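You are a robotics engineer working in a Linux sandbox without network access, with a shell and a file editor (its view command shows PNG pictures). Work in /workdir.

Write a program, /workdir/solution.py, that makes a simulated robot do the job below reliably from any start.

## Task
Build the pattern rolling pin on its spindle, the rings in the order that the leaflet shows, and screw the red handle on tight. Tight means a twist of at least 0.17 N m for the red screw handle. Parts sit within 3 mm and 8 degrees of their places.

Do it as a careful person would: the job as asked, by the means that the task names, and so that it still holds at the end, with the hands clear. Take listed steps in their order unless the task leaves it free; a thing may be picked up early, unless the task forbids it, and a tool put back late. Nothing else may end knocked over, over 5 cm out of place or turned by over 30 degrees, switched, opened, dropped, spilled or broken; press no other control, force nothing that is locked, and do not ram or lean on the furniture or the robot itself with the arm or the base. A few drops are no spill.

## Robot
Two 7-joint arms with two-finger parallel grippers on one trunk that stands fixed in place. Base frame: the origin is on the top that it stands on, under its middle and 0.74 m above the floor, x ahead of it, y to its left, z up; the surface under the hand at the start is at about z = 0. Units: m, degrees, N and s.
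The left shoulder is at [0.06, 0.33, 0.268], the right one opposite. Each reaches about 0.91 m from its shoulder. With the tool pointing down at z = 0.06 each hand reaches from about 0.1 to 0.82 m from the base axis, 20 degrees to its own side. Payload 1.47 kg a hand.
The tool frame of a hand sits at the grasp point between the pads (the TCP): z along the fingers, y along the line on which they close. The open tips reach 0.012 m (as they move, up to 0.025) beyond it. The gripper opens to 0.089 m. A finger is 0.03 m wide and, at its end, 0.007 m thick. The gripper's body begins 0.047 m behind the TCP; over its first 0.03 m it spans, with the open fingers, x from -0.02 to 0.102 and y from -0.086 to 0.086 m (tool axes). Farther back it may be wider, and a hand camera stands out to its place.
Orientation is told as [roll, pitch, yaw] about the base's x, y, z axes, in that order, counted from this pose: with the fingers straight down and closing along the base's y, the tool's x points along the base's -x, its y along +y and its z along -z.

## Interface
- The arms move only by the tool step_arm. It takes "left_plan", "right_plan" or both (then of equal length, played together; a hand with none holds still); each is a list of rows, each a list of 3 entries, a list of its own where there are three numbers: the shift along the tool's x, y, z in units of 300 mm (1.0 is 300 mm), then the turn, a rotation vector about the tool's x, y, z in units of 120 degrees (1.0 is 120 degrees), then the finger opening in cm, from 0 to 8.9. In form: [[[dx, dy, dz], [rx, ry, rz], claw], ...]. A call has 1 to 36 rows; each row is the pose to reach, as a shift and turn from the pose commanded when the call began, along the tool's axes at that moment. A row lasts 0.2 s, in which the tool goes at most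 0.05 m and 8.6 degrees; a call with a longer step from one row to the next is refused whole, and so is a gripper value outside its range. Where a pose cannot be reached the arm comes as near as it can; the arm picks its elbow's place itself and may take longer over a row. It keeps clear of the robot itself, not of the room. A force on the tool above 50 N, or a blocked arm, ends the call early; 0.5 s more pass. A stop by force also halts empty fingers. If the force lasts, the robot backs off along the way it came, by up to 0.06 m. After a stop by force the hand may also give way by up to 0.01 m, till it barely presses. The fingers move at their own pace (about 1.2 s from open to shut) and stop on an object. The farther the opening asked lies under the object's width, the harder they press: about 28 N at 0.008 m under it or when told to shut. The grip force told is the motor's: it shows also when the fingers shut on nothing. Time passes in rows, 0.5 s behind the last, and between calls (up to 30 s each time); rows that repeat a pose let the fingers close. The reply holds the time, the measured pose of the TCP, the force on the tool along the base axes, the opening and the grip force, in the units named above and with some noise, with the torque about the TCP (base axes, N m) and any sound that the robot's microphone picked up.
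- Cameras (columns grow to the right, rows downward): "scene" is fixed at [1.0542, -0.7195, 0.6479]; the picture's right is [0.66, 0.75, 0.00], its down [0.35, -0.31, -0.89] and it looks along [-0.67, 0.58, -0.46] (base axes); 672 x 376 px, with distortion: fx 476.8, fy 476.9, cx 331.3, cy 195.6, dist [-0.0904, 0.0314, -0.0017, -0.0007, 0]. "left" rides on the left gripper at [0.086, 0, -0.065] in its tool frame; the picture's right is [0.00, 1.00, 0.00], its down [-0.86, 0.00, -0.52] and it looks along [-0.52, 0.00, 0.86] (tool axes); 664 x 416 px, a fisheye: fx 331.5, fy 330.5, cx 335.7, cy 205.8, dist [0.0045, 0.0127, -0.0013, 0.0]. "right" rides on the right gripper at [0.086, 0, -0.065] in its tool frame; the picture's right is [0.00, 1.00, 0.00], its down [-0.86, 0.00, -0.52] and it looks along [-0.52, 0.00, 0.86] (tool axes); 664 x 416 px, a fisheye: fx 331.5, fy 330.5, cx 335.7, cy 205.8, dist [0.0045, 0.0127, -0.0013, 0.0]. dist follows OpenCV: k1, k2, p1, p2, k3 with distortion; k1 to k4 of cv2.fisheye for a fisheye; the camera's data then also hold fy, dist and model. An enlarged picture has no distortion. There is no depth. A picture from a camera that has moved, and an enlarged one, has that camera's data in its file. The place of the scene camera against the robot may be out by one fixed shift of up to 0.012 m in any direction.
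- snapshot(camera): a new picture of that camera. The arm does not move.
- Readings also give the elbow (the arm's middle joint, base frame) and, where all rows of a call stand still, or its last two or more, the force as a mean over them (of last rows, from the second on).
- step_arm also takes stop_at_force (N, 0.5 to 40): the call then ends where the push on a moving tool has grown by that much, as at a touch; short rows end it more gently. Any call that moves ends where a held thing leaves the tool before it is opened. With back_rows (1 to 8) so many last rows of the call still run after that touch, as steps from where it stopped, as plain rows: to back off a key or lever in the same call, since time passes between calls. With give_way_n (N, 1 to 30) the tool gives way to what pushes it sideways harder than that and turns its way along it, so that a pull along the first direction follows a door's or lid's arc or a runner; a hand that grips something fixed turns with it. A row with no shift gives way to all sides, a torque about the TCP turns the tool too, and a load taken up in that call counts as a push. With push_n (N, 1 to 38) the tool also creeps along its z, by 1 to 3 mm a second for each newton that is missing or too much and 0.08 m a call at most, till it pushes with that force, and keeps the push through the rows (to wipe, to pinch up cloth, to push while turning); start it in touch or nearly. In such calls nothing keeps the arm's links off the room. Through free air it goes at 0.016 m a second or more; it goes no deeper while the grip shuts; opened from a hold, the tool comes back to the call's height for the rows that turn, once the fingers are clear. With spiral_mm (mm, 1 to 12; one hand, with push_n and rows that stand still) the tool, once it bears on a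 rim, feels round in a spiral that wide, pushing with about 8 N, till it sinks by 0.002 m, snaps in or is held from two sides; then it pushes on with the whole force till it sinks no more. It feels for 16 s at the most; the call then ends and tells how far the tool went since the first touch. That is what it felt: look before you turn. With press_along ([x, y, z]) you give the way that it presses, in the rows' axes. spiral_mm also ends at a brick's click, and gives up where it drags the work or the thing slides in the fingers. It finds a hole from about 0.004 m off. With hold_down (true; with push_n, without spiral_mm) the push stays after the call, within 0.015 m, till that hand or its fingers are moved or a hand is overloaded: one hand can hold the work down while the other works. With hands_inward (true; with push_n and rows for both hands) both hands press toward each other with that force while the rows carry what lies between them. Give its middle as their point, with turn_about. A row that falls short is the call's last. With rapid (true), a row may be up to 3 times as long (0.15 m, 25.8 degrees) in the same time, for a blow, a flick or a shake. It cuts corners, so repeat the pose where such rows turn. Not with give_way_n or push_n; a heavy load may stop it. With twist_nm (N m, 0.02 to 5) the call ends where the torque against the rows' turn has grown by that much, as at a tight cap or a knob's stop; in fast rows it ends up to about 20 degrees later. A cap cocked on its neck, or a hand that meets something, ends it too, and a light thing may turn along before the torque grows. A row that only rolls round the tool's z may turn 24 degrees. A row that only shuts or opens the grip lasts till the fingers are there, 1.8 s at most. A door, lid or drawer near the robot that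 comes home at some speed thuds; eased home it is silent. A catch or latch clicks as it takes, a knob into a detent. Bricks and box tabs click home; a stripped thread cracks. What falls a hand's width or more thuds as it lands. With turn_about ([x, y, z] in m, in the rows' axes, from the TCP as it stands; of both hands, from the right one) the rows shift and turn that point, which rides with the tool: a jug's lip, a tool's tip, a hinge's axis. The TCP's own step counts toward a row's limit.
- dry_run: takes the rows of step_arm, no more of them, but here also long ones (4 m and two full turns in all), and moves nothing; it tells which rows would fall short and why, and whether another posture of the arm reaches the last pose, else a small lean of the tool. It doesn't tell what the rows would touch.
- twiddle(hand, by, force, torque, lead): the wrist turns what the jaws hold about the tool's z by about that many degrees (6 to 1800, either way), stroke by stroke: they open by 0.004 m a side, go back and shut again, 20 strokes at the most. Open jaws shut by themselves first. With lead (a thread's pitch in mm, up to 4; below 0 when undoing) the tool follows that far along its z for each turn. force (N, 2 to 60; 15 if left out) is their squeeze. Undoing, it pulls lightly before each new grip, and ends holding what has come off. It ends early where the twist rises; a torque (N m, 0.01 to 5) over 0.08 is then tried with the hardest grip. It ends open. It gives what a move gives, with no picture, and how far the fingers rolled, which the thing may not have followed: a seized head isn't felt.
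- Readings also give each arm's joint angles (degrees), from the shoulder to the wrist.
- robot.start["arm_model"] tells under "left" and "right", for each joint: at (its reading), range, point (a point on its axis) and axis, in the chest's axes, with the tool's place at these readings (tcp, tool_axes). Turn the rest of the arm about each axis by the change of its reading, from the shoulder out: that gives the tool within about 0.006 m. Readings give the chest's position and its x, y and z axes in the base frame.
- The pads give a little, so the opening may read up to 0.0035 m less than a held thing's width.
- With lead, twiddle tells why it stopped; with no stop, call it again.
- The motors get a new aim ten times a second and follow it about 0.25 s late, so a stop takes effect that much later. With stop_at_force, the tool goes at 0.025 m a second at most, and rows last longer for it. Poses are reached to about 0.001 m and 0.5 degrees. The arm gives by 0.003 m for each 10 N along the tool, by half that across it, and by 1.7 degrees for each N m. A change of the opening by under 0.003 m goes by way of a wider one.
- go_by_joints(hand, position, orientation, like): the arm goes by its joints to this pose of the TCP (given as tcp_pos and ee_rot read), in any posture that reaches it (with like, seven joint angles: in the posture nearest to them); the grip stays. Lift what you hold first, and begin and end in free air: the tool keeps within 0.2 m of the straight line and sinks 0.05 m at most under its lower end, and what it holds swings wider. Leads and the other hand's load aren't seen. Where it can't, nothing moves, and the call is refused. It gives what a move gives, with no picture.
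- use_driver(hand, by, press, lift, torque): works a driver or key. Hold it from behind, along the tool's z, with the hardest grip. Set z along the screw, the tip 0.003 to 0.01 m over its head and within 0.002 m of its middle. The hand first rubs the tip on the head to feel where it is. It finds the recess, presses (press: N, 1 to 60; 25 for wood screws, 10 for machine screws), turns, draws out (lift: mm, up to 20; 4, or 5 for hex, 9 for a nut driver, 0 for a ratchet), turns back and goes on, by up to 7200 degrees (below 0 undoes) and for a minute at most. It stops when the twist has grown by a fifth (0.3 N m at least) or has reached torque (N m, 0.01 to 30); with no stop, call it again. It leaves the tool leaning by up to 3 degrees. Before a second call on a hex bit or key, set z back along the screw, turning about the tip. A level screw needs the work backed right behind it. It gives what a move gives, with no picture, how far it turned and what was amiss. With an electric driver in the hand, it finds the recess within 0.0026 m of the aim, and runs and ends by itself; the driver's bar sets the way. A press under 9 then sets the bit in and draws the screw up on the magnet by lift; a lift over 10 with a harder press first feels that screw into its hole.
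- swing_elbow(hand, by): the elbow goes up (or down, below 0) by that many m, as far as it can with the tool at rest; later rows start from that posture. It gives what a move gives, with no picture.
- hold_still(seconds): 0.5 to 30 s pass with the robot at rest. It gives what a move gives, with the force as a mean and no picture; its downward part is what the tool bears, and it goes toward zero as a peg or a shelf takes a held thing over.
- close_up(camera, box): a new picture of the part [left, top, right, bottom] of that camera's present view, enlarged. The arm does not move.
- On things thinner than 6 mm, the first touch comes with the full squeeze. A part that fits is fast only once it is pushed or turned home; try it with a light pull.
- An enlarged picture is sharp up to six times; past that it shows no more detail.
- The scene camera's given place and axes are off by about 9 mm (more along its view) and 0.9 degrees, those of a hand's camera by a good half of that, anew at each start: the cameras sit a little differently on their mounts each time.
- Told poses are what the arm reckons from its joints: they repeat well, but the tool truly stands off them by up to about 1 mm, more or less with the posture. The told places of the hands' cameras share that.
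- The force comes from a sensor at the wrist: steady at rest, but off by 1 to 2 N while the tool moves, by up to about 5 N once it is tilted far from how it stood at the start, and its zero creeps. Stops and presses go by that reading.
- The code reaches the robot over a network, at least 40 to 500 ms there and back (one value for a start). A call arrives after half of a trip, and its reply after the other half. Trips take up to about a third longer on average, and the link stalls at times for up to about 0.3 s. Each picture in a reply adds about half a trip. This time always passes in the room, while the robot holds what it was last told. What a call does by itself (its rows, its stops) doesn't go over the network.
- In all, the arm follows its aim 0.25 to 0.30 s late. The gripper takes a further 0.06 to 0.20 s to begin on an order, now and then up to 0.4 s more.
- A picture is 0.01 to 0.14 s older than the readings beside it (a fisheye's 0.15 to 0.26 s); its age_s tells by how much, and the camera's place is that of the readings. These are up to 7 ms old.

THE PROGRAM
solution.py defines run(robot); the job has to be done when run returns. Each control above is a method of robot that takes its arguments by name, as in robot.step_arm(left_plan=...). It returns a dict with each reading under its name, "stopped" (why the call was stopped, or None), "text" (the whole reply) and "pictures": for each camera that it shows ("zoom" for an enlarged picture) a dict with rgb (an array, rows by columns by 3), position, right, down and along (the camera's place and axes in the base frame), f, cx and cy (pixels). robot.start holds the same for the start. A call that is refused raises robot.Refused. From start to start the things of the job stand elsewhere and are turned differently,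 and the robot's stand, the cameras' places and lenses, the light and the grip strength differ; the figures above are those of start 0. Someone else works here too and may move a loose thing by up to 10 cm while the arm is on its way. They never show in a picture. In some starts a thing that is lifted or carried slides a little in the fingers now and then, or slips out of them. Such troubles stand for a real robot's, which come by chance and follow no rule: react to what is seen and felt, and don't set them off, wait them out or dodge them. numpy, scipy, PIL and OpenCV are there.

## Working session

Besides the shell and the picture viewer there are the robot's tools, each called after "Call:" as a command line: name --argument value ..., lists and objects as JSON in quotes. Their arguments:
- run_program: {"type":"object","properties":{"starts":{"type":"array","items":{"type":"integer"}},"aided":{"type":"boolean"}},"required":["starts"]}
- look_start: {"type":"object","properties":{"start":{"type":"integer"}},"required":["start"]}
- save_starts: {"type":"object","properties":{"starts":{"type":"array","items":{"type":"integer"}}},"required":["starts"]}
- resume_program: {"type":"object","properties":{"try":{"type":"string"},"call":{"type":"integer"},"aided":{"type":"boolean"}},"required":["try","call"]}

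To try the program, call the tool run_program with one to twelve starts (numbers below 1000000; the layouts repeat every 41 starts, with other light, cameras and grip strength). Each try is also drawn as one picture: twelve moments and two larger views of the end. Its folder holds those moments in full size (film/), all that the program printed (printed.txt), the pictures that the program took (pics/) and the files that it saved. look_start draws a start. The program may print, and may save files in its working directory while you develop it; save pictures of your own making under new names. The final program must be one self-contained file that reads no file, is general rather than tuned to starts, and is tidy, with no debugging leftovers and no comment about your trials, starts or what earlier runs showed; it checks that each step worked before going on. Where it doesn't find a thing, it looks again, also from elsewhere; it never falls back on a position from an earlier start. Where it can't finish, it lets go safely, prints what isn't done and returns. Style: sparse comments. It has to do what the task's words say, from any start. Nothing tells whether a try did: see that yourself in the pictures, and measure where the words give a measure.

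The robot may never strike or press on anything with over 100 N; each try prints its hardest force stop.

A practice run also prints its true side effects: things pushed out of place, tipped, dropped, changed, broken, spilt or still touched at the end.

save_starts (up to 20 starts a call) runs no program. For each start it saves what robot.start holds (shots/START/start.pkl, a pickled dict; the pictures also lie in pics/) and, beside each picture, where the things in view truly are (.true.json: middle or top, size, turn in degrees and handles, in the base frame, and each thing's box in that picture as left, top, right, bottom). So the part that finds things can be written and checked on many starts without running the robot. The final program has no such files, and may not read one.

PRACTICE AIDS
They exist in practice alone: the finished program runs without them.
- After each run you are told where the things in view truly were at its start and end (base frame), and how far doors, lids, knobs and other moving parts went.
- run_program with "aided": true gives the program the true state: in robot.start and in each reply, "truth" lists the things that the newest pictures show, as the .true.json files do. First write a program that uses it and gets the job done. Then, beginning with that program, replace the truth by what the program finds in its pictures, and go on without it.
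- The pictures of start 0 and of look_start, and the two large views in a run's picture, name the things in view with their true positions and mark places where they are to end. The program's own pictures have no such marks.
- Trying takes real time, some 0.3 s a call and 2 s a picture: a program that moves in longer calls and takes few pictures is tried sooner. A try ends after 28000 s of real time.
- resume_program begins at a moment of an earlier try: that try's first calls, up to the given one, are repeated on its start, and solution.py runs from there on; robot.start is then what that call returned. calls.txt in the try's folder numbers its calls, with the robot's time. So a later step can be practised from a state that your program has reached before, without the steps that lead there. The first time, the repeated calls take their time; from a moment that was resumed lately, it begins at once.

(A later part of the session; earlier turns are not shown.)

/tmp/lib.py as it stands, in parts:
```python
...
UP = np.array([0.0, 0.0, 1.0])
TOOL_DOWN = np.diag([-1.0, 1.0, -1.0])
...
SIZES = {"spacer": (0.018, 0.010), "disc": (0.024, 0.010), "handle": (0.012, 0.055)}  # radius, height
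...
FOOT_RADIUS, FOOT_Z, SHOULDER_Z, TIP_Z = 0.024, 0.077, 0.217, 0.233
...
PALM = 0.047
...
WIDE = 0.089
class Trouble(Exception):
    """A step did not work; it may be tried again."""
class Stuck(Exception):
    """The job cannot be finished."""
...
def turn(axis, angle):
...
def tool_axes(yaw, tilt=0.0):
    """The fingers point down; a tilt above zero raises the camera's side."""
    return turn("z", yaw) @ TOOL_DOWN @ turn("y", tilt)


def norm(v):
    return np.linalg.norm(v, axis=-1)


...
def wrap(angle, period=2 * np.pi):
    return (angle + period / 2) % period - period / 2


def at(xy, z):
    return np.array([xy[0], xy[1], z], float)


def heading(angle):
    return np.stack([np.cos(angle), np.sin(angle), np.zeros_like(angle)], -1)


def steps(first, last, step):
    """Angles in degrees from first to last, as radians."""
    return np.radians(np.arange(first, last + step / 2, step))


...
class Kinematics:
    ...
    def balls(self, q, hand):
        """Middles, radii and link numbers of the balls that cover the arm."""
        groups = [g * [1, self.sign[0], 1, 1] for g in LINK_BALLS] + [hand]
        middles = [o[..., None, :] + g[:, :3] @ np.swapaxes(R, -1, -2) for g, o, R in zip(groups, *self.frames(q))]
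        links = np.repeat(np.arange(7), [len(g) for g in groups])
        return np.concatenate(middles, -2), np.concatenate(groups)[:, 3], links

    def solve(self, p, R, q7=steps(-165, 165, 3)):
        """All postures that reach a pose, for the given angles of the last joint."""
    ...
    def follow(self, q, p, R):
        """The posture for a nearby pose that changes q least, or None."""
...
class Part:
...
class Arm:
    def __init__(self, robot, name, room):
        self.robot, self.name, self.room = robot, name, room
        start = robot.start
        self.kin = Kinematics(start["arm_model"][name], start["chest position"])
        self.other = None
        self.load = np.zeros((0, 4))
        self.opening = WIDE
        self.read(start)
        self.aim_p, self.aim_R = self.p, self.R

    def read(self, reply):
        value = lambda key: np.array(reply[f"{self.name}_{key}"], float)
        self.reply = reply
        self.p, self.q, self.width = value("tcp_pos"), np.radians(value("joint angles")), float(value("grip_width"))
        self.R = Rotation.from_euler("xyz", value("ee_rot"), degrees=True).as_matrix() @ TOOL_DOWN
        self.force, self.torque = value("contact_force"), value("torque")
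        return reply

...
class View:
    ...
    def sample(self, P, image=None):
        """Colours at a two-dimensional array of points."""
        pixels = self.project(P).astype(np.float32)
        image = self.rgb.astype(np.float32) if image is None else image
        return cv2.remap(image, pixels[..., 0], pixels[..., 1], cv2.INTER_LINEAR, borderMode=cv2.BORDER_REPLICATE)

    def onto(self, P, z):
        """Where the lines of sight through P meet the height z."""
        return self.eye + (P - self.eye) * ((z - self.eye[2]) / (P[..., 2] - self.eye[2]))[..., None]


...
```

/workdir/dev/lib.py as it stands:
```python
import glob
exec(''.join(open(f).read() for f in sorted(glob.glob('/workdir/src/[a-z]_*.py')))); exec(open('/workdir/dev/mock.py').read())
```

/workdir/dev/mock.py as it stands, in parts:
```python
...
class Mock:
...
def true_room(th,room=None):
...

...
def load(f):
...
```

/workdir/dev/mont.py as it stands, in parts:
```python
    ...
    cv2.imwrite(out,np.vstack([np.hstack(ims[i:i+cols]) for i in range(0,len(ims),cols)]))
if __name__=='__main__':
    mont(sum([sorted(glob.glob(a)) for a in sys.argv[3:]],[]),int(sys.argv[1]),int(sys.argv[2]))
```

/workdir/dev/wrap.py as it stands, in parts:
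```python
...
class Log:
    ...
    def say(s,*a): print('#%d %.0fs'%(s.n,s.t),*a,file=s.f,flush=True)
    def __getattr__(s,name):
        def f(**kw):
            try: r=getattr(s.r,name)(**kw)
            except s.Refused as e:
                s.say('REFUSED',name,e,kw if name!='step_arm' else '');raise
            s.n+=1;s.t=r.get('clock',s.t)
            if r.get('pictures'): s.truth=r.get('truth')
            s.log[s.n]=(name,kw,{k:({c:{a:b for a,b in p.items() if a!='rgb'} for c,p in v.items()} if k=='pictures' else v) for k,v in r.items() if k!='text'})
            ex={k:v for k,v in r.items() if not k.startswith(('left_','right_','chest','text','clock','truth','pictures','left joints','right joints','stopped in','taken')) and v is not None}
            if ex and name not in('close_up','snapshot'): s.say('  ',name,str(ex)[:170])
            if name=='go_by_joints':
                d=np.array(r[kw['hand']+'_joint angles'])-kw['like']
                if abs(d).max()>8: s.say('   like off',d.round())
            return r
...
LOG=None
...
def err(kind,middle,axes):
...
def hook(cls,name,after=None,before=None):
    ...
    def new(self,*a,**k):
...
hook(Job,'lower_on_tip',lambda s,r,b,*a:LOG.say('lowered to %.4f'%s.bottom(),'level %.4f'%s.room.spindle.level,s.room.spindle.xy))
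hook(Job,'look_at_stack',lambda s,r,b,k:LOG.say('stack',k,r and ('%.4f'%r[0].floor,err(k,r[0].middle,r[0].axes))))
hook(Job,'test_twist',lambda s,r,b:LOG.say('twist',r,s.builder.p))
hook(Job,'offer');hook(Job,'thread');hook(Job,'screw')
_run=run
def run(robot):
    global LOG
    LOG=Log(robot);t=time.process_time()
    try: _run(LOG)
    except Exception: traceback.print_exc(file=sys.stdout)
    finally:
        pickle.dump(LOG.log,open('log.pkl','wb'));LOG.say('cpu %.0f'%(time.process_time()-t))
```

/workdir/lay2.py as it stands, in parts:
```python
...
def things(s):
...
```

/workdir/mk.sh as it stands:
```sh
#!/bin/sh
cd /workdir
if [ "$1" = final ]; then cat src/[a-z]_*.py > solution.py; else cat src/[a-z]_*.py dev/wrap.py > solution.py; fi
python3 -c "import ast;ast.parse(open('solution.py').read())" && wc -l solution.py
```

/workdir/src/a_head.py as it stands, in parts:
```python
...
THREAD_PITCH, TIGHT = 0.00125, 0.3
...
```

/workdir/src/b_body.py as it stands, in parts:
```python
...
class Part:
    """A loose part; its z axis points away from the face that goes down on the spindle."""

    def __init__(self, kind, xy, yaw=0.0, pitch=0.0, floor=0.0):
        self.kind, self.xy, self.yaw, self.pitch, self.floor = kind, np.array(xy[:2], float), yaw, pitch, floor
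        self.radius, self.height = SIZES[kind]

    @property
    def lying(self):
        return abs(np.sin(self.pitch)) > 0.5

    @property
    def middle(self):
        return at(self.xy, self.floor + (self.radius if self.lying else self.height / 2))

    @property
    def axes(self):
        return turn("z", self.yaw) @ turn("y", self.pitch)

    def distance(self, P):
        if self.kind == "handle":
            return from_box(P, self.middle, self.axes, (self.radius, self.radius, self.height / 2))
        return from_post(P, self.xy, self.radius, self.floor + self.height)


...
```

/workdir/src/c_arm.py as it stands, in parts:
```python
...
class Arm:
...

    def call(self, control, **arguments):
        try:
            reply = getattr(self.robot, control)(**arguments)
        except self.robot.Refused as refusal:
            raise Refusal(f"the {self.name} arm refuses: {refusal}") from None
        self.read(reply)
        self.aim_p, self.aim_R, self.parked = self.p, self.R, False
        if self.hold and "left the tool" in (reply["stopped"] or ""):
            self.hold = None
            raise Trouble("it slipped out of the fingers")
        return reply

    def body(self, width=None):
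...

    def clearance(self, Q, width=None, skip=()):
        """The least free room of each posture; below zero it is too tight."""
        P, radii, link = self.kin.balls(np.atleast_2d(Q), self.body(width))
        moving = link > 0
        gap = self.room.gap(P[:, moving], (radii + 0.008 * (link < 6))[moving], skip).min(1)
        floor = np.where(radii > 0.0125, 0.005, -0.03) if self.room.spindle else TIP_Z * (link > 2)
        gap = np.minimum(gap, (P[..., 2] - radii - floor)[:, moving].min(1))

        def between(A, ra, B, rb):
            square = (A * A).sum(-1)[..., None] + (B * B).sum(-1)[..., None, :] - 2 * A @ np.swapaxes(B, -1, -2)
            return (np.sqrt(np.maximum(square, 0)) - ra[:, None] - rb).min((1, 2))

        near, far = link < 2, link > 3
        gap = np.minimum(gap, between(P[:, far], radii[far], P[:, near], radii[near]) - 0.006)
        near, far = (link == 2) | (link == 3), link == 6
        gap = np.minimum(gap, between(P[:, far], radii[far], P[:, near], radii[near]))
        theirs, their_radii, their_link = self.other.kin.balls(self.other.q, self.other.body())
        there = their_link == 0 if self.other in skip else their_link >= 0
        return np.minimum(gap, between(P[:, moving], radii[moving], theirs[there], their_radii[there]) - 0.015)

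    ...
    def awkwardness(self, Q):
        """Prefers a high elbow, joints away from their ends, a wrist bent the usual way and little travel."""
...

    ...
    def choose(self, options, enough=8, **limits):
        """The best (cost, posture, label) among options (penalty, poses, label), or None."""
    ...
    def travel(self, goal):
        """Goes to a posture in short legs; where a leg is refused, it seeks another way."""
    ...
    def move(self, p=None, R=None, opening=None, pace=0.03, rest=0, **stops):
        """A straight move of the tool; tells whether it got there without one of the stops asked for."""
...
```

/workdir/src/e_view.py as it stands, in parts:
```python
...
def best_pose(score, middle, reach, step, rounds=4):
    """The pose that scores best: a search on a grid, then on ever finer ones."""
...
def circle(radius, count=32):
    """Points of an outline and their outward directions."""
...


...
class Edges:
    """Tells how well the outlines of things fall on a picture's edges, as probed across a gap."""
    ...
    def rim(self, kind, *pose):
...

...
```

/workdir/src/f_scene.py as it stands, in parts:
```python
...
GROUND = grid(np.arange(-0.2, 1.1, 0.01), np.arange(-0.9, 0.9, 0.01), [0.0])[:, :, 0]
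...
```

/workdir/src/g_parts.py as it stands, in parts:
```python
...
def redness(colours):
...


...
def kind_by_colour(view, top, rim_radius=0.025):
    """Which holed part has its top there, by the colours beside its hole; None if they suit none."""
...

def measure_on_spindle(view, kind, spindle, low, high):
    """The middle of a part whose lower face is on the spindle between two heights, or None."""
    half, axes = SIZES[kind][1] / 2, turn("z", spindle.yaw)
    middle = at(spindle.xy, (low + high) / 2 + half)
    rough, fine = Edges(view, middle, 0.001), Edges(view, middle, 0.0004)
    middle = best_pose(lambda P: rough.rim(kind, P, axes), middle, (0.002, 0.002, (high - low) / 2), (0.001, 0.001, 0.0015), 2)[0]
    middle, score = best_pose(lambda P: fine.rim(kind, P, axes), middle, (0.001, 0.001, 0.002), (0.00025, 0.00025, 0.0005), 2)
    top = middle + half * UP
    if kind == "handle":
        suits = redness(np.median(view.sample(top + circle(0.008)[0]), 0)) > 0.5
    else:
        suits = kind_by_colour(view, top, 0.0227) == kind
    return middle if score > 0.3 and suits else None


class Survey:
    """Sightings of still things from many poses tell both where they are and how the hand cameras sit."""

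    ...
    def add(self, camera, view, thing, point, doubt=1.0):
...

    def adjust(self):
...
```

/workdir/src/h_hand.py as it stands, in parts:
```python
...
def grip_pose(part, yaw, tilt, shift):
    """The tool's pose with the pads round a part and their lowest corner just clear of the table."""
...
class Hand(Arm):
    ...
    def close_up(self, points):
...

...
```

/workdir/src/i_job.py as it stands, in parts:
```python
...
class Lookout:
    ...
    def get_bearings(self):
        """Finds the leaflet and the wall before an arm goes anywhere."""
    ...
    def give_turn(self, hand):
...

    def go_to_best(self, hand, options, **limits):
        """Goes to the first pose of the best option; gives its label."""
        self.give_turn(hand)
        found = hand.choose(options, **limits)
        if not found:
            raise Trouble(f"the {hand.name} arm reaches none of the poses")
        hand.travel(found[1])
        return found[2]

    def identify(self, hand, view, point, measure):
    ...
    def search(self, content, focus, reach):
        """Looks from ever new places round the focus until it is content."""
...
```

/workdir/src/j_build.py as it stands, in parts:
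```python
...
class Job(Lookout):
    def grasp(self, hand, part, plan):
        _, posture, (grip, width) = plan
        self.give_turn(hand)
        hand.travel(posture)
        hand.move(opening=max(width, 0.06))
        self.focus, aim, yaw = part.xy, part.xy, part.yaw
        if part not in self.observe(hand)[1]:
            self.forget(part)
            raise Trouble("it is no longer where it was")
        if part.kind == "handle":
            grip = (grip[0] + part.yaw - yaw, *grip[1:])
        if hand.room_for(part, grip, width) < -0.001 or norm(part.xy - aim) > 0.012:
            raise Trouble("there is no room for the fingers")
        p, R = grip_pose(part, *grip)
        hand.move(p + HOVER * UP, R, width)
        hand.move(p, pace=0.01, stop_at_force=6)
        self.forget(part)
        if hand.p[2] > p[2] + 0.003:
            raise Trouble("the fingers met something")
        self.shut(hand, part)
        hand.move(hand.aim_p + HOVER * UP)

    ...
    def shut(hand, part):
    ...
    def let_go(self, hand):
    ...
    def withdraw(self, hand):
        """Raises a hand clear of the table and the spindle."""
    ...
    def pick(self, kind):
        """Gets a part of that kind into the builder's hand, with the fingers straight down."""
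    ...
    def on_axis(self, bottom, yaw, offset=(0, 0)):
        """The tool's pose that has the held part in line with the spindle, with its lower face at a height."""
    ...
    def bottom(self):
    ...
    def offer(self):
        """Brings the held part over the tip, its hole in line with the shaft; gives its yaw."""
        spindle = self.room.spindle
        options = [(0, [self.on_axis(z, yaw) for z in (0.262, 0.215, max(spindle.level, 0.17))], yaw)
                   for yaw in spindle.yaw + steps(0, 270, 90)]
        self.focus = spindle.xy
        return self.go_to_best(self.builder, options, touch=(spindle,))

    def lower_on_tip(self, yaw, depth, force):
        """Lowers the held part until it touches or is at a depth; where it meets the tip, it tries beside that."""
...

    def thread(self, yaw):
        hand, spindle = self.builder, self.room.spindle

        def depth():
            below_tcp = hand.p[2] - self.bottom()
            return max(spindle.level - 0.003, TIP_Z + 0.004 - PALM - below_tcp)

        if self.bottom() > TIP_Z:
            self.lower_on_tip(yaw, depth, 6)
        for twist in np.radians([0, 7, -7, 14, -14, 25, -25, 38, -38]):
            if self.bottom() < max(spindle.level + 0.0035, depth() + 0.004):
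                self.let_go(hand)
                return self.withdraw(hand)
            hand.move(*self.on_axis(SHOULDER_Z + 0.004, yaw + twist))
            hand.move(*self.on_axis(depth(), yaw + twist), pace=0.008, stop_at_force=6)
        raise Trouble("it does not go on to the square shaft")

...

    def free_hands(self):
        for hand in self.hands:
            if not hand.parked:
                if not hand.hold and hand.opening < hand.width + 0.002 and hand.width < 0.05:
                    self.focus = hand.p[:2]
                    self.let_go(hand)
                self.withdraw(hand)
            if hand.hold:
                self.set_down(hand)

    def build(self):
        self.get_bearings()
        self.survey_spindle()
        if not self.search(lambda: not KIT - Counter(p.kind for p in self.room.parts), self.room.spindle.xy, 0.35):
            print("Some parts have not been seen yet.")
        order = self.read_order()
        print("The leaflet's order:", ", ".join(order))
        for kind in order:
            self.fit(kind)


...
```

View /workdir/runs/014_start0/film.png

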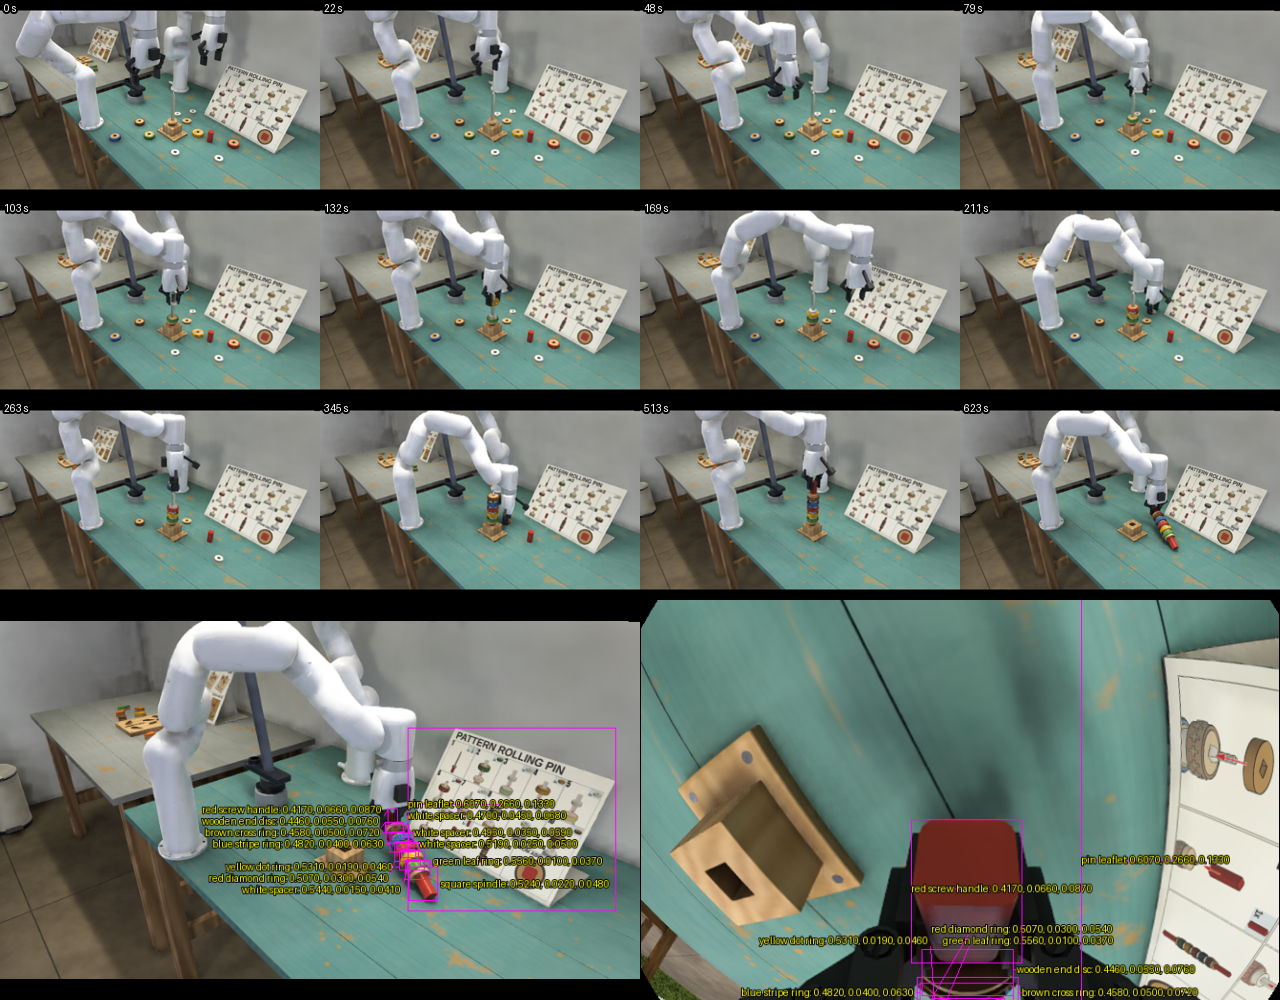

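```bash
cd /workdir && python3 - <<'E'
exec(open('dev/lib.py').read())
L=pickle.load(open('runs/014_start10/log.pkl','rb'))
for n in range(46,55):
    name,kw,r=L[n]
    print(n,name,r.get('right_joint angles'),r.get('right_tcp_pos'),r.get('right_ee_rot'),r.get('right_grip_width'),r.get('right_contact_force'),r.get('left_joint angles'),r.get('left_tcp_pos'))
j=Job(Mock(10)); true_room(things(10),j.room)
r=L[51][2]
for h in j.hands: h.read(r)
l,rt=j.hands
A,ra,la=rt.kin.balls(rt.q,rt.body(0.073));B,rb,lb=l.kin.balls(l.q,l.body())
D=norm(A[:,None]-B)-ra[:,None]-rb
for a in range(7): print(a,[round(D[la==a][:,lb==b].min(),3) for b in range(7)])
E
```

```text
46 go_by_joints [70.8, 15.9, 1.9, 87.4, -0.5, 76.6, -2.1] [0.2291, 0.202, 0.2848] [0.0, 0.1, -105.2] 0.0548 [-0.1, -0.1, -0.6] [-43.6, -25.4, -1.0, 104.4, -0.4, 100.8, 90.6] [0.2864, 0.5562, 0.4498]
47 step_arm [70.8, 16.0, 1.9, 87.4, -0.5, 76.6, -2.1] [0.229, 0.202, 0.2848] [0.0, 0.0, -105.2] 0.0548 [0.1, -0.1, -0.1] [-43.6, -25.4, -1.0, 104.4, -0.4, 100.8, 90.6] [0.2864, 0.5562, 0.4498]
48 close_up None None None None None None None
49 step_arm [70.7, 15.7, 2.0, 91.8, -0.3, 72.1, -0.3] [0.2275, 0.2019, 0.261] [-0.2, 0.4, -107.0] 0.0548 [-0.1, 0.0, -0.2] [-43.6, -25.4, -1.0, 104.4, -0.4, 100.8, 90.6] [0.2864, 0.5562, 0.4498]
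50 step_arm [70.1, 18.3, 2.6, 100.0, -0.7, 61.3, -0.1] [0.2279, 0.2021, 0.1896] [-0.2, 0.4, -107.0] 0.0548 [0.2, 0.2, 0.2] [-43.6, -25.4, -1.0, 104.4, -0.4, 100.8, 90.6] [0.2864, 0.5562, 0.4498]
51 step_arm [70.1, 18.3, 2.6, 100.0, -0.7, 61.3, -0.2] [0.2279, 0.2019, 0.1894] [-0.2, 0.4, -107.0] 0.0724 [0.1, 0.2, 0.3] [-43.6, -25.4, -1.0, 104.4, -0.4, 100.8, 90.6] [0.2864, 0.5562, 0.4498]
52 step_arm [70.1, 18.2, 2.6, 99.8, -0.7, 61.6, -0.2] [0.2278, 0.2017, 0.1917] [-0.2, 0.4, -107.0] 0.0724 [0.0, 0.1, 0.1] [-43.6, -25.4, -1.0, 104.4, -0.4, 100.8, 90.6] [0.2864, 0.5562, 0.4498]
53 step_arm [70.1, 18.2, 2.6, 99.9, -0.7, 61.6, -0.2] [0.2278, 0.2017, 0.1915] [-0.2, 0.4, -107.0] 0.0724 [-0.1, 0.2, 0.2] [-43.6, -25.4, -1.0, 104.4, -0.4, 100.8, 90.6] [0.2864, 0.5562, 0.4498]
54 step_arm [70.1, 18.2, 2.6, 99.9, -0.7, 61.6, -0.2] [0.2278, 0.2017, 0.1915] [-0.2, 0.4, -107.0] 0.0724 [0.0, 0.1, 0.1] [-43.6, -25.4, -1.0, 104.4, -0.4, 100.8, 90.6] [0.2864, 0.5562, 0.4498]
0 [np.float64(0.53), np.float64(0.475), np.float64(0.521), np.float64(0.619), np.float64(0.748), np.float64(0.857), np.float64(0.816)]
1 [np.float64(0.497), np.float64(0.425), np.float64(0.449), np.float64(0.533), np.float64(0.631), np.float64(0.739), np.float64(0.732)]
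2 [np.float64(0.471), np.float64(0.373), np.float64(0.383), np.float64(0.44), np.float64(0.533), np.float64(0.639), np.float64(0.649)]
3 [np.float64(0.296), np.float64(0.193), np.float64(0.22), np.float64(0.274), np.float64(0.35), np.float64(0.447), np.float64(0.44)]
4 [np.float64(0.226), np.float64(0.148), np.float64(0.224), np.float64(0.281), np.float64(0.321), np.float64(0.391), np.float64(0.347)]
5 [np.float64(0.104), np.float64(0.058), np.float64(0.157), np.float64(0.215), np.float64(0.246), np.float64(0.312), np.float64(0.255)]
6 [np.float64(0.06), np.float64(0.019), np.float64(0.171), np.float64(0.275), np.float64(0.33), np.float64(0.364), np.float64(0.258)]
```

View /workdir/runs/014_start10/film.png

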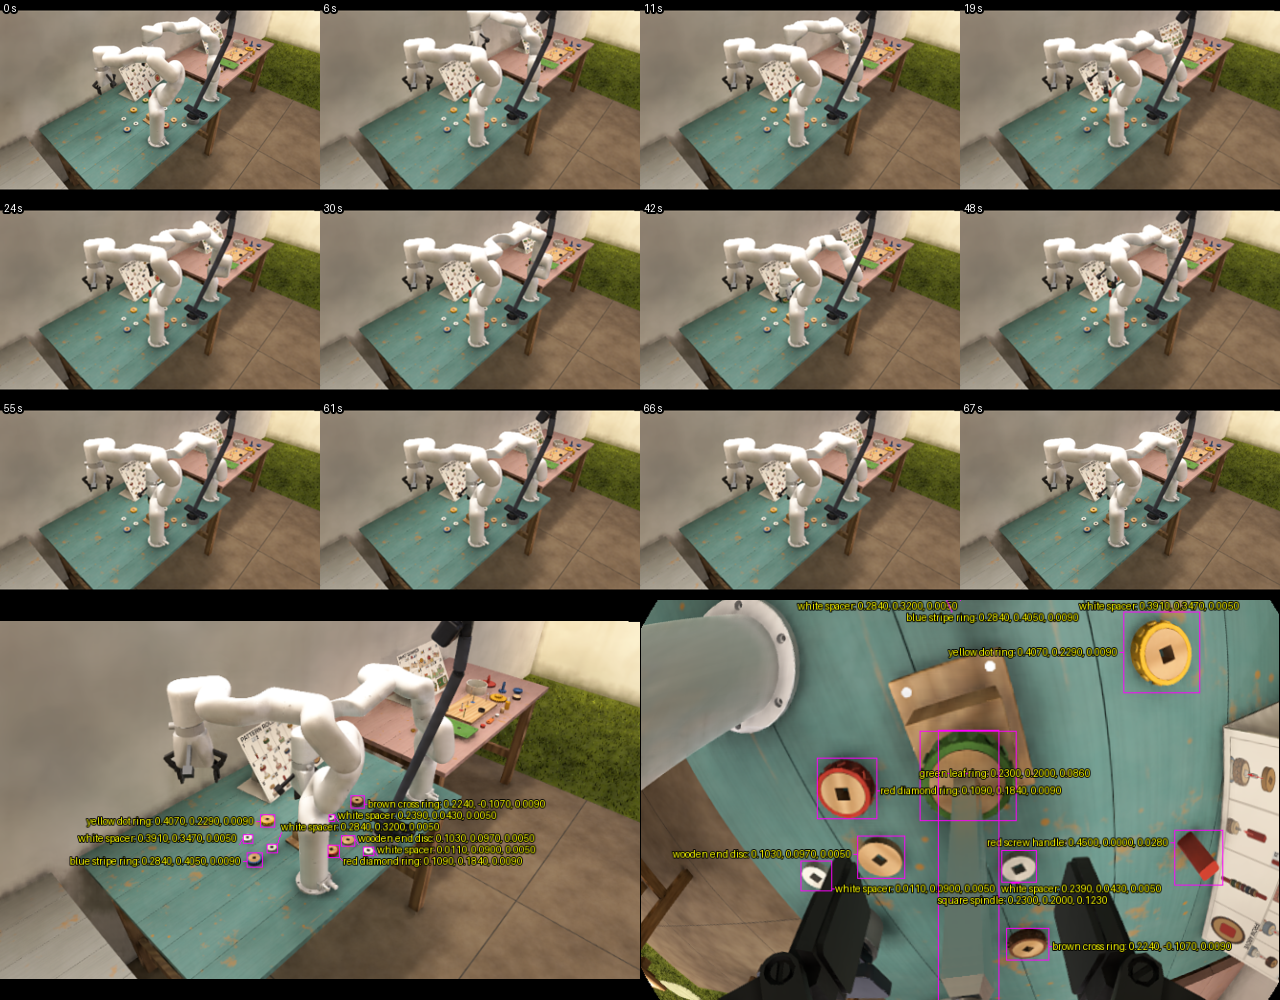

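```bash
cd /workdir && cat > dev/sub.py <<'E'
def sub(f,a,b):
    f='/workdir/src/'+f if '/' not in f else f
    s=open(f).read(); assert s.count(a)==1,(f,a,s.count(a)); open(f,'w').write(s.replace(a,b))
def subfn(f,name,new,indent='    '):
    """replace a whole def (with decorators left alone)"""
    import re
    f='/workdir/src/'+f
    s=open(f).read()
    m=re.search(r'^'+indent+r'def '+name+r'\(.*?(?=^\n+'+(indent+r'(?:def |@)|^\n+\S' if indent else r'\S')+r'|\Z)',s,re.S|re.M)
    assert m,(f,name)
    open(f,'w').write(s[:m.start()]+new.lstrip('\n')+s[m.end():])
E
python3 - <<'E'
exec(open('dev/sub.py').read())
sub('c_arm.py','their_radii[there]) - 0.015)','their_radii[there]) - 0.026)')
subfn('h_hand.py','park','''
    def park(self, busy, places):
        """Tucks the arm away from the points where the other one will be next, and from the places where it works."""
        work = np.array([at(xy, z) for xy in places for z in (0.1, 0.3, 0.5)])
        work = np.r_[work, (work + self.other.kin.shoulder) / 2 + 0.2 * UP]

        def away(Q, points, first_link):
            P, _, link = self.kin.balls(np.atleast_2d(Q), self.body())
            return norm(P[:, link >= first_link][:, ::3, None] - points).min((1, 2))

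        if self.parked and away(self.q, busy, 1) > 0.16:
            return
        Q = np.concatenate([self.kin.solve(at(self.kin.shoulder, z) + r * heading(a), tool_axes(a + yaw), steps(-150, 150, 15))
                            for z in (0.45, 0.58) for r in (0.22, 0.32) for a in steps(-120, 120, 15) for yaw in steps(0, 270, 90)])
        Q = np.r_[Q[self.awkwardness(Q).argsort()[:500]], [self.q] * self.parked or Q[:0]]
        cost = (0.3 * self.awkwardness(Q) + 0.2 * norm(Q - self.q) + 60 * np.maximum(0.025 - self.clearance(Q), 0)
                - 12 * np.minimum(away(Q, work, 3), 0.3) - 40 * np.minimum(away(Q, busy, 1), 0.18))
        if norm(Q[cost.argmin()] - self.q) > 0.2:
            self.travel(Q[cost.argmin()])
        self.parked = True
''')
subfn('i_job.py','give_turn','''
    def send(self, hand, posture):
        """Sends a hand to a posture, once the other arm has made way for that and for the stretch below it."""
        P = hand.kin.balls(posture, hand.body(WIDE))[0][::2]
        places = [part.xy for part in self.room.parts] + list(self.focus + circle(0.2, 8)[0][:, :2])
        hand.other.park(np.r_[P, P - 0.08 * UP], places)
        hand.travel(posture)
''')
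subfn('i_job.py','go_to_best','''
    def go_to_best(self, hand, options, **limits):
        """Goes to the first pose of the best option; gives its label."""
        found = hand.choose(options, skip=(hand.other,), **limits)
        if not found:
            raise Trouble(f"the {hand.name} arm reaches none of the poses")
        self.send(hand, found[1])
        return found[2]
''')
sub('j_build.py','''        self.give_turn(hand)
        hand.travel(posture)
''','''        self.send(hand, posture)
''')
sub('j_build.py','''        self.give_turn(hand)
        hand.travel(found[1])
''','''        self.send(hand, found[1])
''')
sub('j_build.py','options, touch=(spindle,))','options, width=self.builder.width + 0.018, touch=(spindle,))')
subfn('g_parts.py','measure_on_spindle','''
def measure_on_spindle(view, kind, spindle, low, high):
    """The part of that kind whose lower face is on the spindle between two heights, or None."""
    half, spin = SIZES[kind][1] / 2, kind == "handle"
    middle = at(spindle.xy, (low + high) / 2 + half)
    rough, fine = Edges(view, middle, 0.001), Edges(view, middle, 0.0004)
    pose = best_pose(lambda P: rough.rim(kind, P[:, :3], turn("z", P[:, 3])), [*middle, spindle.yaw],
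                     (0.001, 0.001, (high - low) / 2, 0.8 * spin), (0.001, 0.001, 0.0015, 0.1), 2)[0]
    pose, score = best_pose(lambda P: fine.rim(kind, P[:, :3], turn("z", P[:, 3])), pose,
                            (0.001, 0.001, 0.002, 0.04 * spin), (0.00025, 0.00025, 0.0005, 0.02), 2)
    top = pose[:3] + half * UP
    if kind == "handle":
        suits = redness(np.median(view.sample(top + circle(0.008)[0]), 0)) > 0.5
    else:
        suits = kind_by_colour(view, top, 0.0227) == kind
    return Part(kind, pose, pose[3], floor=pose[2] - half) if score > 0.3 and suits else None
''','')
s=open('src/j_build.py').read()
a=s.index('    def thread(self, yaw):'); b=s.index('    def free_hands(self):')
s=s[:a]+'''    def thread(self):
        hand, spindle = self.builder, self.room.spindle

        def depth():
            below_tcp = hand.p[2] - self.bottom()
            return max(spindle.level - 0.003, TIP_Z + 0.004 - PALM - below_tcp)

        yaw = self.offer()
        self.lower_on_tip(yaw, depth, 6)
        for twist in np.radians([0, 7, -7, 14, -14, 25, -25, 38, -38]):
            if self.bottom() < max(spindle.level + 0.0035, depth() + 0.004):
                self.let_go(hand)
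                return self.withdraw(hand)
            hand.move(*self.on_axis(SHOULDER_Z + 0.004, yaw + twist))
            hand.move(*self.on_axis(depth(), yaw + twist), pace=0.008, stop_at_force=6)
        raise Trouble("it does not go on to the square shaft")

    def look_at_stack(self, kind, seat):
        """The part of that kind on top of the stack, or None, and the view of it."""
        hand, spindle = self.builder, self.room.spindle
        if norm(hand.p[:2] - spindle.xy) > 0.02:
            self.go_to_best(hand, [(0, [(at(spindle.xy, 0.33), tool_axes(yaw))], None) for yaw in steps(0, 330, 30)])
        view = hand.close_up(np.concatenate([at(spindle.xy, z) + circle(0.04, 8)[0] for z in (seat, TIP_Z + SIZES[kind][1])]))
        if kind != "handle":
            part = measure_on_spindle(view, kind, spindle, seat - 0.002, seat + 0.002)
            if part:
                return part, view
        return measure_on_spindle(view, kind, spindle, seat, TIP_Z), view

    def take_on_spindle(self, part):
        hand = self.builder
        p, R = grip_pose(part, part.yaw + (np.pi / 2) * round(wrap(hand.yaw - part.yaw) / (np.pi / 2)), 0.0, 0.0)
        hand.move(at(p, hand.aim_p[2]), R, 2 * part.radius + 0.018)
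        if p[2] < TIP_Z + 0.004 - PALM or not hand.move(p, pace=0.01, stop_at_force=6):
            raise Trouble("it is caught on the spindle, out of the fingers' reach")
        self.shut(hand, part)

    def fit(self, kind):
        """Gets a ring, a spacer or the disc down on to the stack."""
        hand, spindle, offered = self.builder, self.room.spindle, False
        for _ in range(12):
            try:
                self.free_hands()
                part, view = self.look_at_stack(kind, spindle.level) if offered else (None, None)
                if part and part.floor < spindle.level + 0.004:
                    self.survey.add(hand.camera, view, spindle, view.onto(part.middle, spindle.level + part.height / 2))
                    self.survey.adjust()
                    spindle.level += part.height
                    return
                if part:
                    self.take_on_spindle(part)
                    self.withdraw(hand)
                else:
                    offered = False
                    self.pick(kind)
                    offered = True
                self.thread()
            except Trouble as trouble:
                print(f"The {kind} part: {trouble}.")
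        raise Stuck(f"the {kind} part could not be fitted")

    def spin(self, by):
        """Turns the handle on its thread; gives the degrees that it went and whether the twist rose."""
        hand = self.builder
        hand.hold = None
        reply = hand.call("twiddle", hand=hand.name, by=by, lead=np.sign(by) * THREAD_PITCH * 1000, force=20, torque=TIGHT)
        hand.opening = hand.width
        return abs(reply.get("fingers rolled", 0)), bool(reply["stopped"])

    def screw(self):
        """Screws the handle home; where it binds before that, it is turned back and started anew."""
        hand, turns = self.builder, (self.bottom() - SHOULDER_Z) / THREAD_PITCH
        for _ in range(3):
            rolled, risen = 0, False
            while not risen and rolled < 360 * (turns + 3):
                went, risen = self.spin(1080)
                rolled += max(went, 90)
            if not risen or rolled > 360 * (turns - 2.5):
                break
            self.spin(-min(rolled + 180, 1800))
        tight = risen and self.test_twist()
        self.let_go(hand)
        self.withdraw(hand)
        return tight

    def test_twist(self):
        """Whether the handle holds against a twist; the spindle is then eased back to the middle of its play."""
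        hand = self.builder
        hand.move(at(self.room.spindle.xy, hand.p[2]), tool_axes(hand.yaw), rest=1)
        idle = hand.torque[2]
        hand.move(opening=0.005, rest=1)
        for _ in range(14):
            if hand.torque[2] - idle > 0.8 * TIGHT:
                hand.move(R=hand.aim_R @ turn("z", -np.radians(4.5)))
                return True
            hand.move(R=hand.aim_R @ turn("z", np.radians(1)), rest=1)
        return False

    def fasten(self):
        """Screws the handle on; once it has been turned it is never pulled, as the spindle would come with it."""
        spindle, offered, tight = self.room.spindle, False, False
        stacked = spindle.level
        for _ in range(12):
            try:
                self.free_hands()
                part = self.look_at_stack("handle", SHOULDER_Z)[0] if offered else None
                if part and tight and part.floor < SHOULDER_Z + 0.003:
                    return
                if part:
                    self.take_on_spindle(part)
                else:
                    offered, spindle.level = False, stacked
                    self.pick("handle")
                    offered = True
                    self.lower_on_tip(self.offer(), lambda: SHOULDER_Z - 0.004, 4)
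                spindle.level = TIP_Z + 0.047
                tight = self.screw()
            except Trouble as trouble:
                print(f"The handle: {trouble}.")
        raise Stuck("the handle could not be screwed on tight")

'''+s[b:]
s=s.replace('''            self.fit(kind)
''','''            self.fasten() if kind == "handle" else self.fit(kind)
            self.needed[kind] -= 1
''')
open('src/j_build.py','w').write(s)
sub('c_arm.py','''    def call(self, control''','''    @property
    def yaw(self):
        return np.arctan2(-self.R[0, 1], self.R[1, 1])

    def call(self, control''')
sub('/workdir/dev/wrap.py',"""lambda s,r,b,k:LOG.say('stack',k,r and ('%.4f'%r[0].floor,err(k,r[0].middle,r[0].axes))))""","""lambda s,r,b,k,seat:LOG.say('stack',k,r[0] and ('%.4f'%r[0].floor,err(k,r[0].middle,r[0].axes))))""")
sub('/workdir/dev/wrap.py',"hook(Job,'offer');","hook(Hand,'park',lambda s,r,b,*a:norm(b-s.q)>.05 and LOG.say('park',s.name,np.degrees(s.q).round()),lambda s,*a:s.q);hook(Job,'offer');")
sub('/workdir/dev/wrap.py',"'stopped in','taken')","'stopped in','taken','stops so')")
sub('/workdir/dev/wrap.py',"""s.say('REFUSED',name,e,kw if name!='step_arm' else '')""","""s.say('REFUSED',name,e,np.round(kw.get('like',0)))""")
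sub('/workdir/dev/wrap.py',"if abs(d).max()>8:","if abs(d).max()>20:")
E
./mk.sh; sed -n '/def park/,$p' src/h_hand.py; python3 -c "
exec(open('dev/lib.py').read())
R=tool_axes(0.7,0.3);print(np.arctan2(-R[0,1],R[1,1]))"
```

```text
1555 solution.py
    def park(self, busy, places):
        """Tucks the arm away from the points where the other one will be next, and from the places where it works."""
        work = np.array([at(xy, z) for xy in places for z in (0.1, 0.3, 0.5)])
        work = np.r_[work, (work + self.other.kin.shoulder) / 2 + 0.2 * UP]

        def away(Q, points, first_link):
            P, _, link = self.kin.balls(np.atleast_2d(Q), self.body())
            return norm(P[:, link >= first_link][:, ::3, None] - points).min((1, 2))

        if self.parked and away(self.q, busy, 1) > 0.16:
            return
        Q = np.concatenate([self.kin.solve(at(self.kin.shoulder, z) + r * heading(a), tool_axes(a + yaw), steps(-150, 150, 15))
                            for z in (0.45, 0.58) for r in (0.22, 0.32) for a in steps(-120, 120, 15) for yaw in steps(0, 270, 90)])
        Q = np.r_[Q[self.awkwardness(Q).argsort()[:500]], [self.q] * self.parked or Q[:0]]
        cost = (0.3 * self.awkwardness(Q) + 0.2 * norm(Q - self.q) + 60 * np.maximum(0.025 - self.clearance(Q), 0)
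                - 12 * np.minimum(away(Q, work, 3), 0.3) - 40 * np.minimum(away(Q, busy, 1), 0.18))
        if norm(Q[cost.argmin()] - self.q) > 0.2:
            self.travel(Q[cost.argmin()])
        self.parked = True
0.7
```

```bash
cd /workdir && cat > dev/dry.py <<'E'
"""kinematic dry run of the planner with true places; usage: dry.py starts..."""
exec(open('/workdir/dev/lib.py').read())
import io,contextlib,traceback
class Fake:
    class Refused(Exception): pass
    def __init__(s,n):
        s.start=Mock(n).start; s.calls=0
        s.kin={h:Kinematics(s.start['arm_model'][h],s.start['chest position']) for h in('left','right')}
        s.q={h:np.radians(s.start[h+'_joint angles']) for h in s.kin}; s.w={h:WIDE for h in s.kin}; s.obj={h:0 for h in s.kin}
    def reply(s):
        r={'stopped':None}; s.calls+=1
        for h in s.kin:
            p,R=s.kin[h].pose(s.q[h])
            r.update({h+'_tcp_pos':p,h+'_ee_rot':Rotation.from_matrix(R@TOOL_DOWN).as_euler('xyz',degrees=True),h+'_joint angles':np.degrees(s.q[h]),h+'_grip_width':s.w[h],h+'_torque':np.zeros(3)})
        return r
    def go_by_joints(s,hand,position,orientation,like): s.q[hand]=np.radians(like); return s.reply()
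    def step_arm(s,**kw):
        for h in s.kin:
            rows=kw.get(h+'_plan')
            if rows:
                p,R=s.kin[h].pose(s.q[h])
                for d,r,w in rows:
                    q=s.kin[h].follow(s.q[h],p+R@np.array(d)*.3,R@Rotation.from_rotvec(np.array(r)*120,degrees=True).as_matrix())
                    if q is None: break
                    s.q[h]=q; s.w[h]=max(w/100,s.obj[h])
        return s.reply()
class Dry(Job):
    def observe(s,hand): return None,list(s.room.parts)
    def check_hold(s): pass
    def shut(s,hand,part):
        s.robot.obj[hand.name]=2*part.radius; Job.shut(hand,part); s.robot.obj[hand.name]=2*part.radius
    def let_go(s,hand):
        s.robot.obj[hand.name]=0
        if hand.hold and norm(hand.p[:2]-s.room.spindle.xy)<.03: s.on=hand.hold.kind
        Job.let_go(s,hand)
    def look_at_stack(s,kind,seat):
        on,s.on=getattr(s,'on',None),None
        class V:
            onto=staticmethod(lambda *a:0)
        return (Part(kind,s.room.spindle.xy,floor=seat) if on==kind else None),V
    def screw(s):
        s.let_go(s.builder); s.withdraw(s.builder); return True
    def grasp(s,hand,part,plan):
        g=plan[2][0]
        if hand is not s.builder or g[1] or g[2] or plan[0]>3: print(f'  {hand.name[0]} {part.kind} {part.xy.round(2)} c{plan[0]:.1f} t{np.degrees(g[1]):.0f} s{g[2]} q5/6 {np.degrees(plan[1][4:6]).round()}')
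        return Job.grasp(s,hand,part,plan)
def dry(n,edit=None):
    j=Dry(Fake(n)); t=time.process_time()
    j.get_bearings(); leaflet=j.room.leaflet; true_room(things(n),j.room); j.survey.add=lambda *a:0
    sp=j.room.spindle; nrm=j.room.wall[0]; rel=(GROUND-at(sp.xy,0))@turn('z',sp.yaw)
    j.table=(rel[...,1]<.55)&(rel[...,1]>-.25)&(abs(rel[...,0])<.5)
    if edit: edit(j)
    j.focus=sp.xy
    over=[(0,[(at(sp.xy,z),tool_axes(yaw)) for z in (0.33,0.26,0.19)],None) for yaw in steps(0,270,90)]
    if not j.builder.choose(over,skip=(sp,j.builder.other)): j.builder=j.builder.other
    print(n,j.builder.name,sp.xy,flush=True)
    try:
        for k in 'green spacer yellow spacer red spacer blue spacer brown disc'.split(): j.fit(k)
        j.fasten()
    except Stuck as e: print('  STUCK',e)
    except Exception: traceback.print_exc(file=sys.stdout)
    print('  calls',j.robot.calls,'cpu %.0f'%(time.process_time()-t),flush=True)
if __name__=='__main__':
    for n in map(int,sys.argv[1:]): dry(n)
E
(OMP_NUM_THREADS=1 python3 dev/dry.py $(seq 0 39) > /tmp/dry.txt 2>&1 &) ; sleep 60; cat /tmp/dry.txt
```

```text
0 right [ 0.4  -0.07]
  r blue [ 0.25 -0.3 ] c3.4 t0 s0.0 q5/6 [149. -40.]
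  calls 181 cpu 8
1 right [ 0.5  -0.07]
  r red [ 0.75 -0.08] c1.9 t15 s0 q5/6 [ 2. 44.]
  r spacer [ 0.83 -0.15] c2.4 t30 s0 q5/6 [-0. 26.]
  calls 200 cpu 9
2 right [ 0.4  -0.07]
  r spacer [ 0.12 -0.14] c3.4 t0 s0.0 q5/6 [-144.  -43.]
  r disc [ 0.49 -0.02] c3.1 t15 s0 q5/6 [ 6. 66.]
  calls 196 cpu 9
3 right [ 0.4  -0.07]
  r yellow [0.78 0.04] c2.7 t30 s0 q5/6 [ 1. 29.]
  calls 187 cpu 8
4 right [ 0.5  -0.07]
  r yellow [0.68 0.08] c2.5 t15 s0 q5/6 [-10.  48.]
  r spacer [ 0.74 -0.02] c2.6 t15 s0 q5/6 [-2. 49.]
  r spacer [ 0.79 -0.17] c2.2 t15 s0 q5/6 [-1. 49.]
  calls 216 cpu 9
5 right [ 0.4  -0.07]
The spacer part: the right arm falls short.
  r disc [0.12 0.02] c1.5 t30 s0 q5/6 [28. 59.]
The disc part: the right arm falls short.
The disc part: the right arm falls short.
The disc part: the right arm falls short.
The disc part: the right arm falls short.
The disc part: the right arm falls short.
The disc part: the right arm falls short.
The disc part: the right arm falls short.
The disc part: the right arm falls short.
The disc part: the right arm falls short.
The disc part: the right arm falls short.
The disc part: the right arm falls short.
The disc part: the right arm falls short.
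  STUCK the disc part could not be fitted
  calls 205 cpu 12
6 right [ 0.5  -0.07]
```

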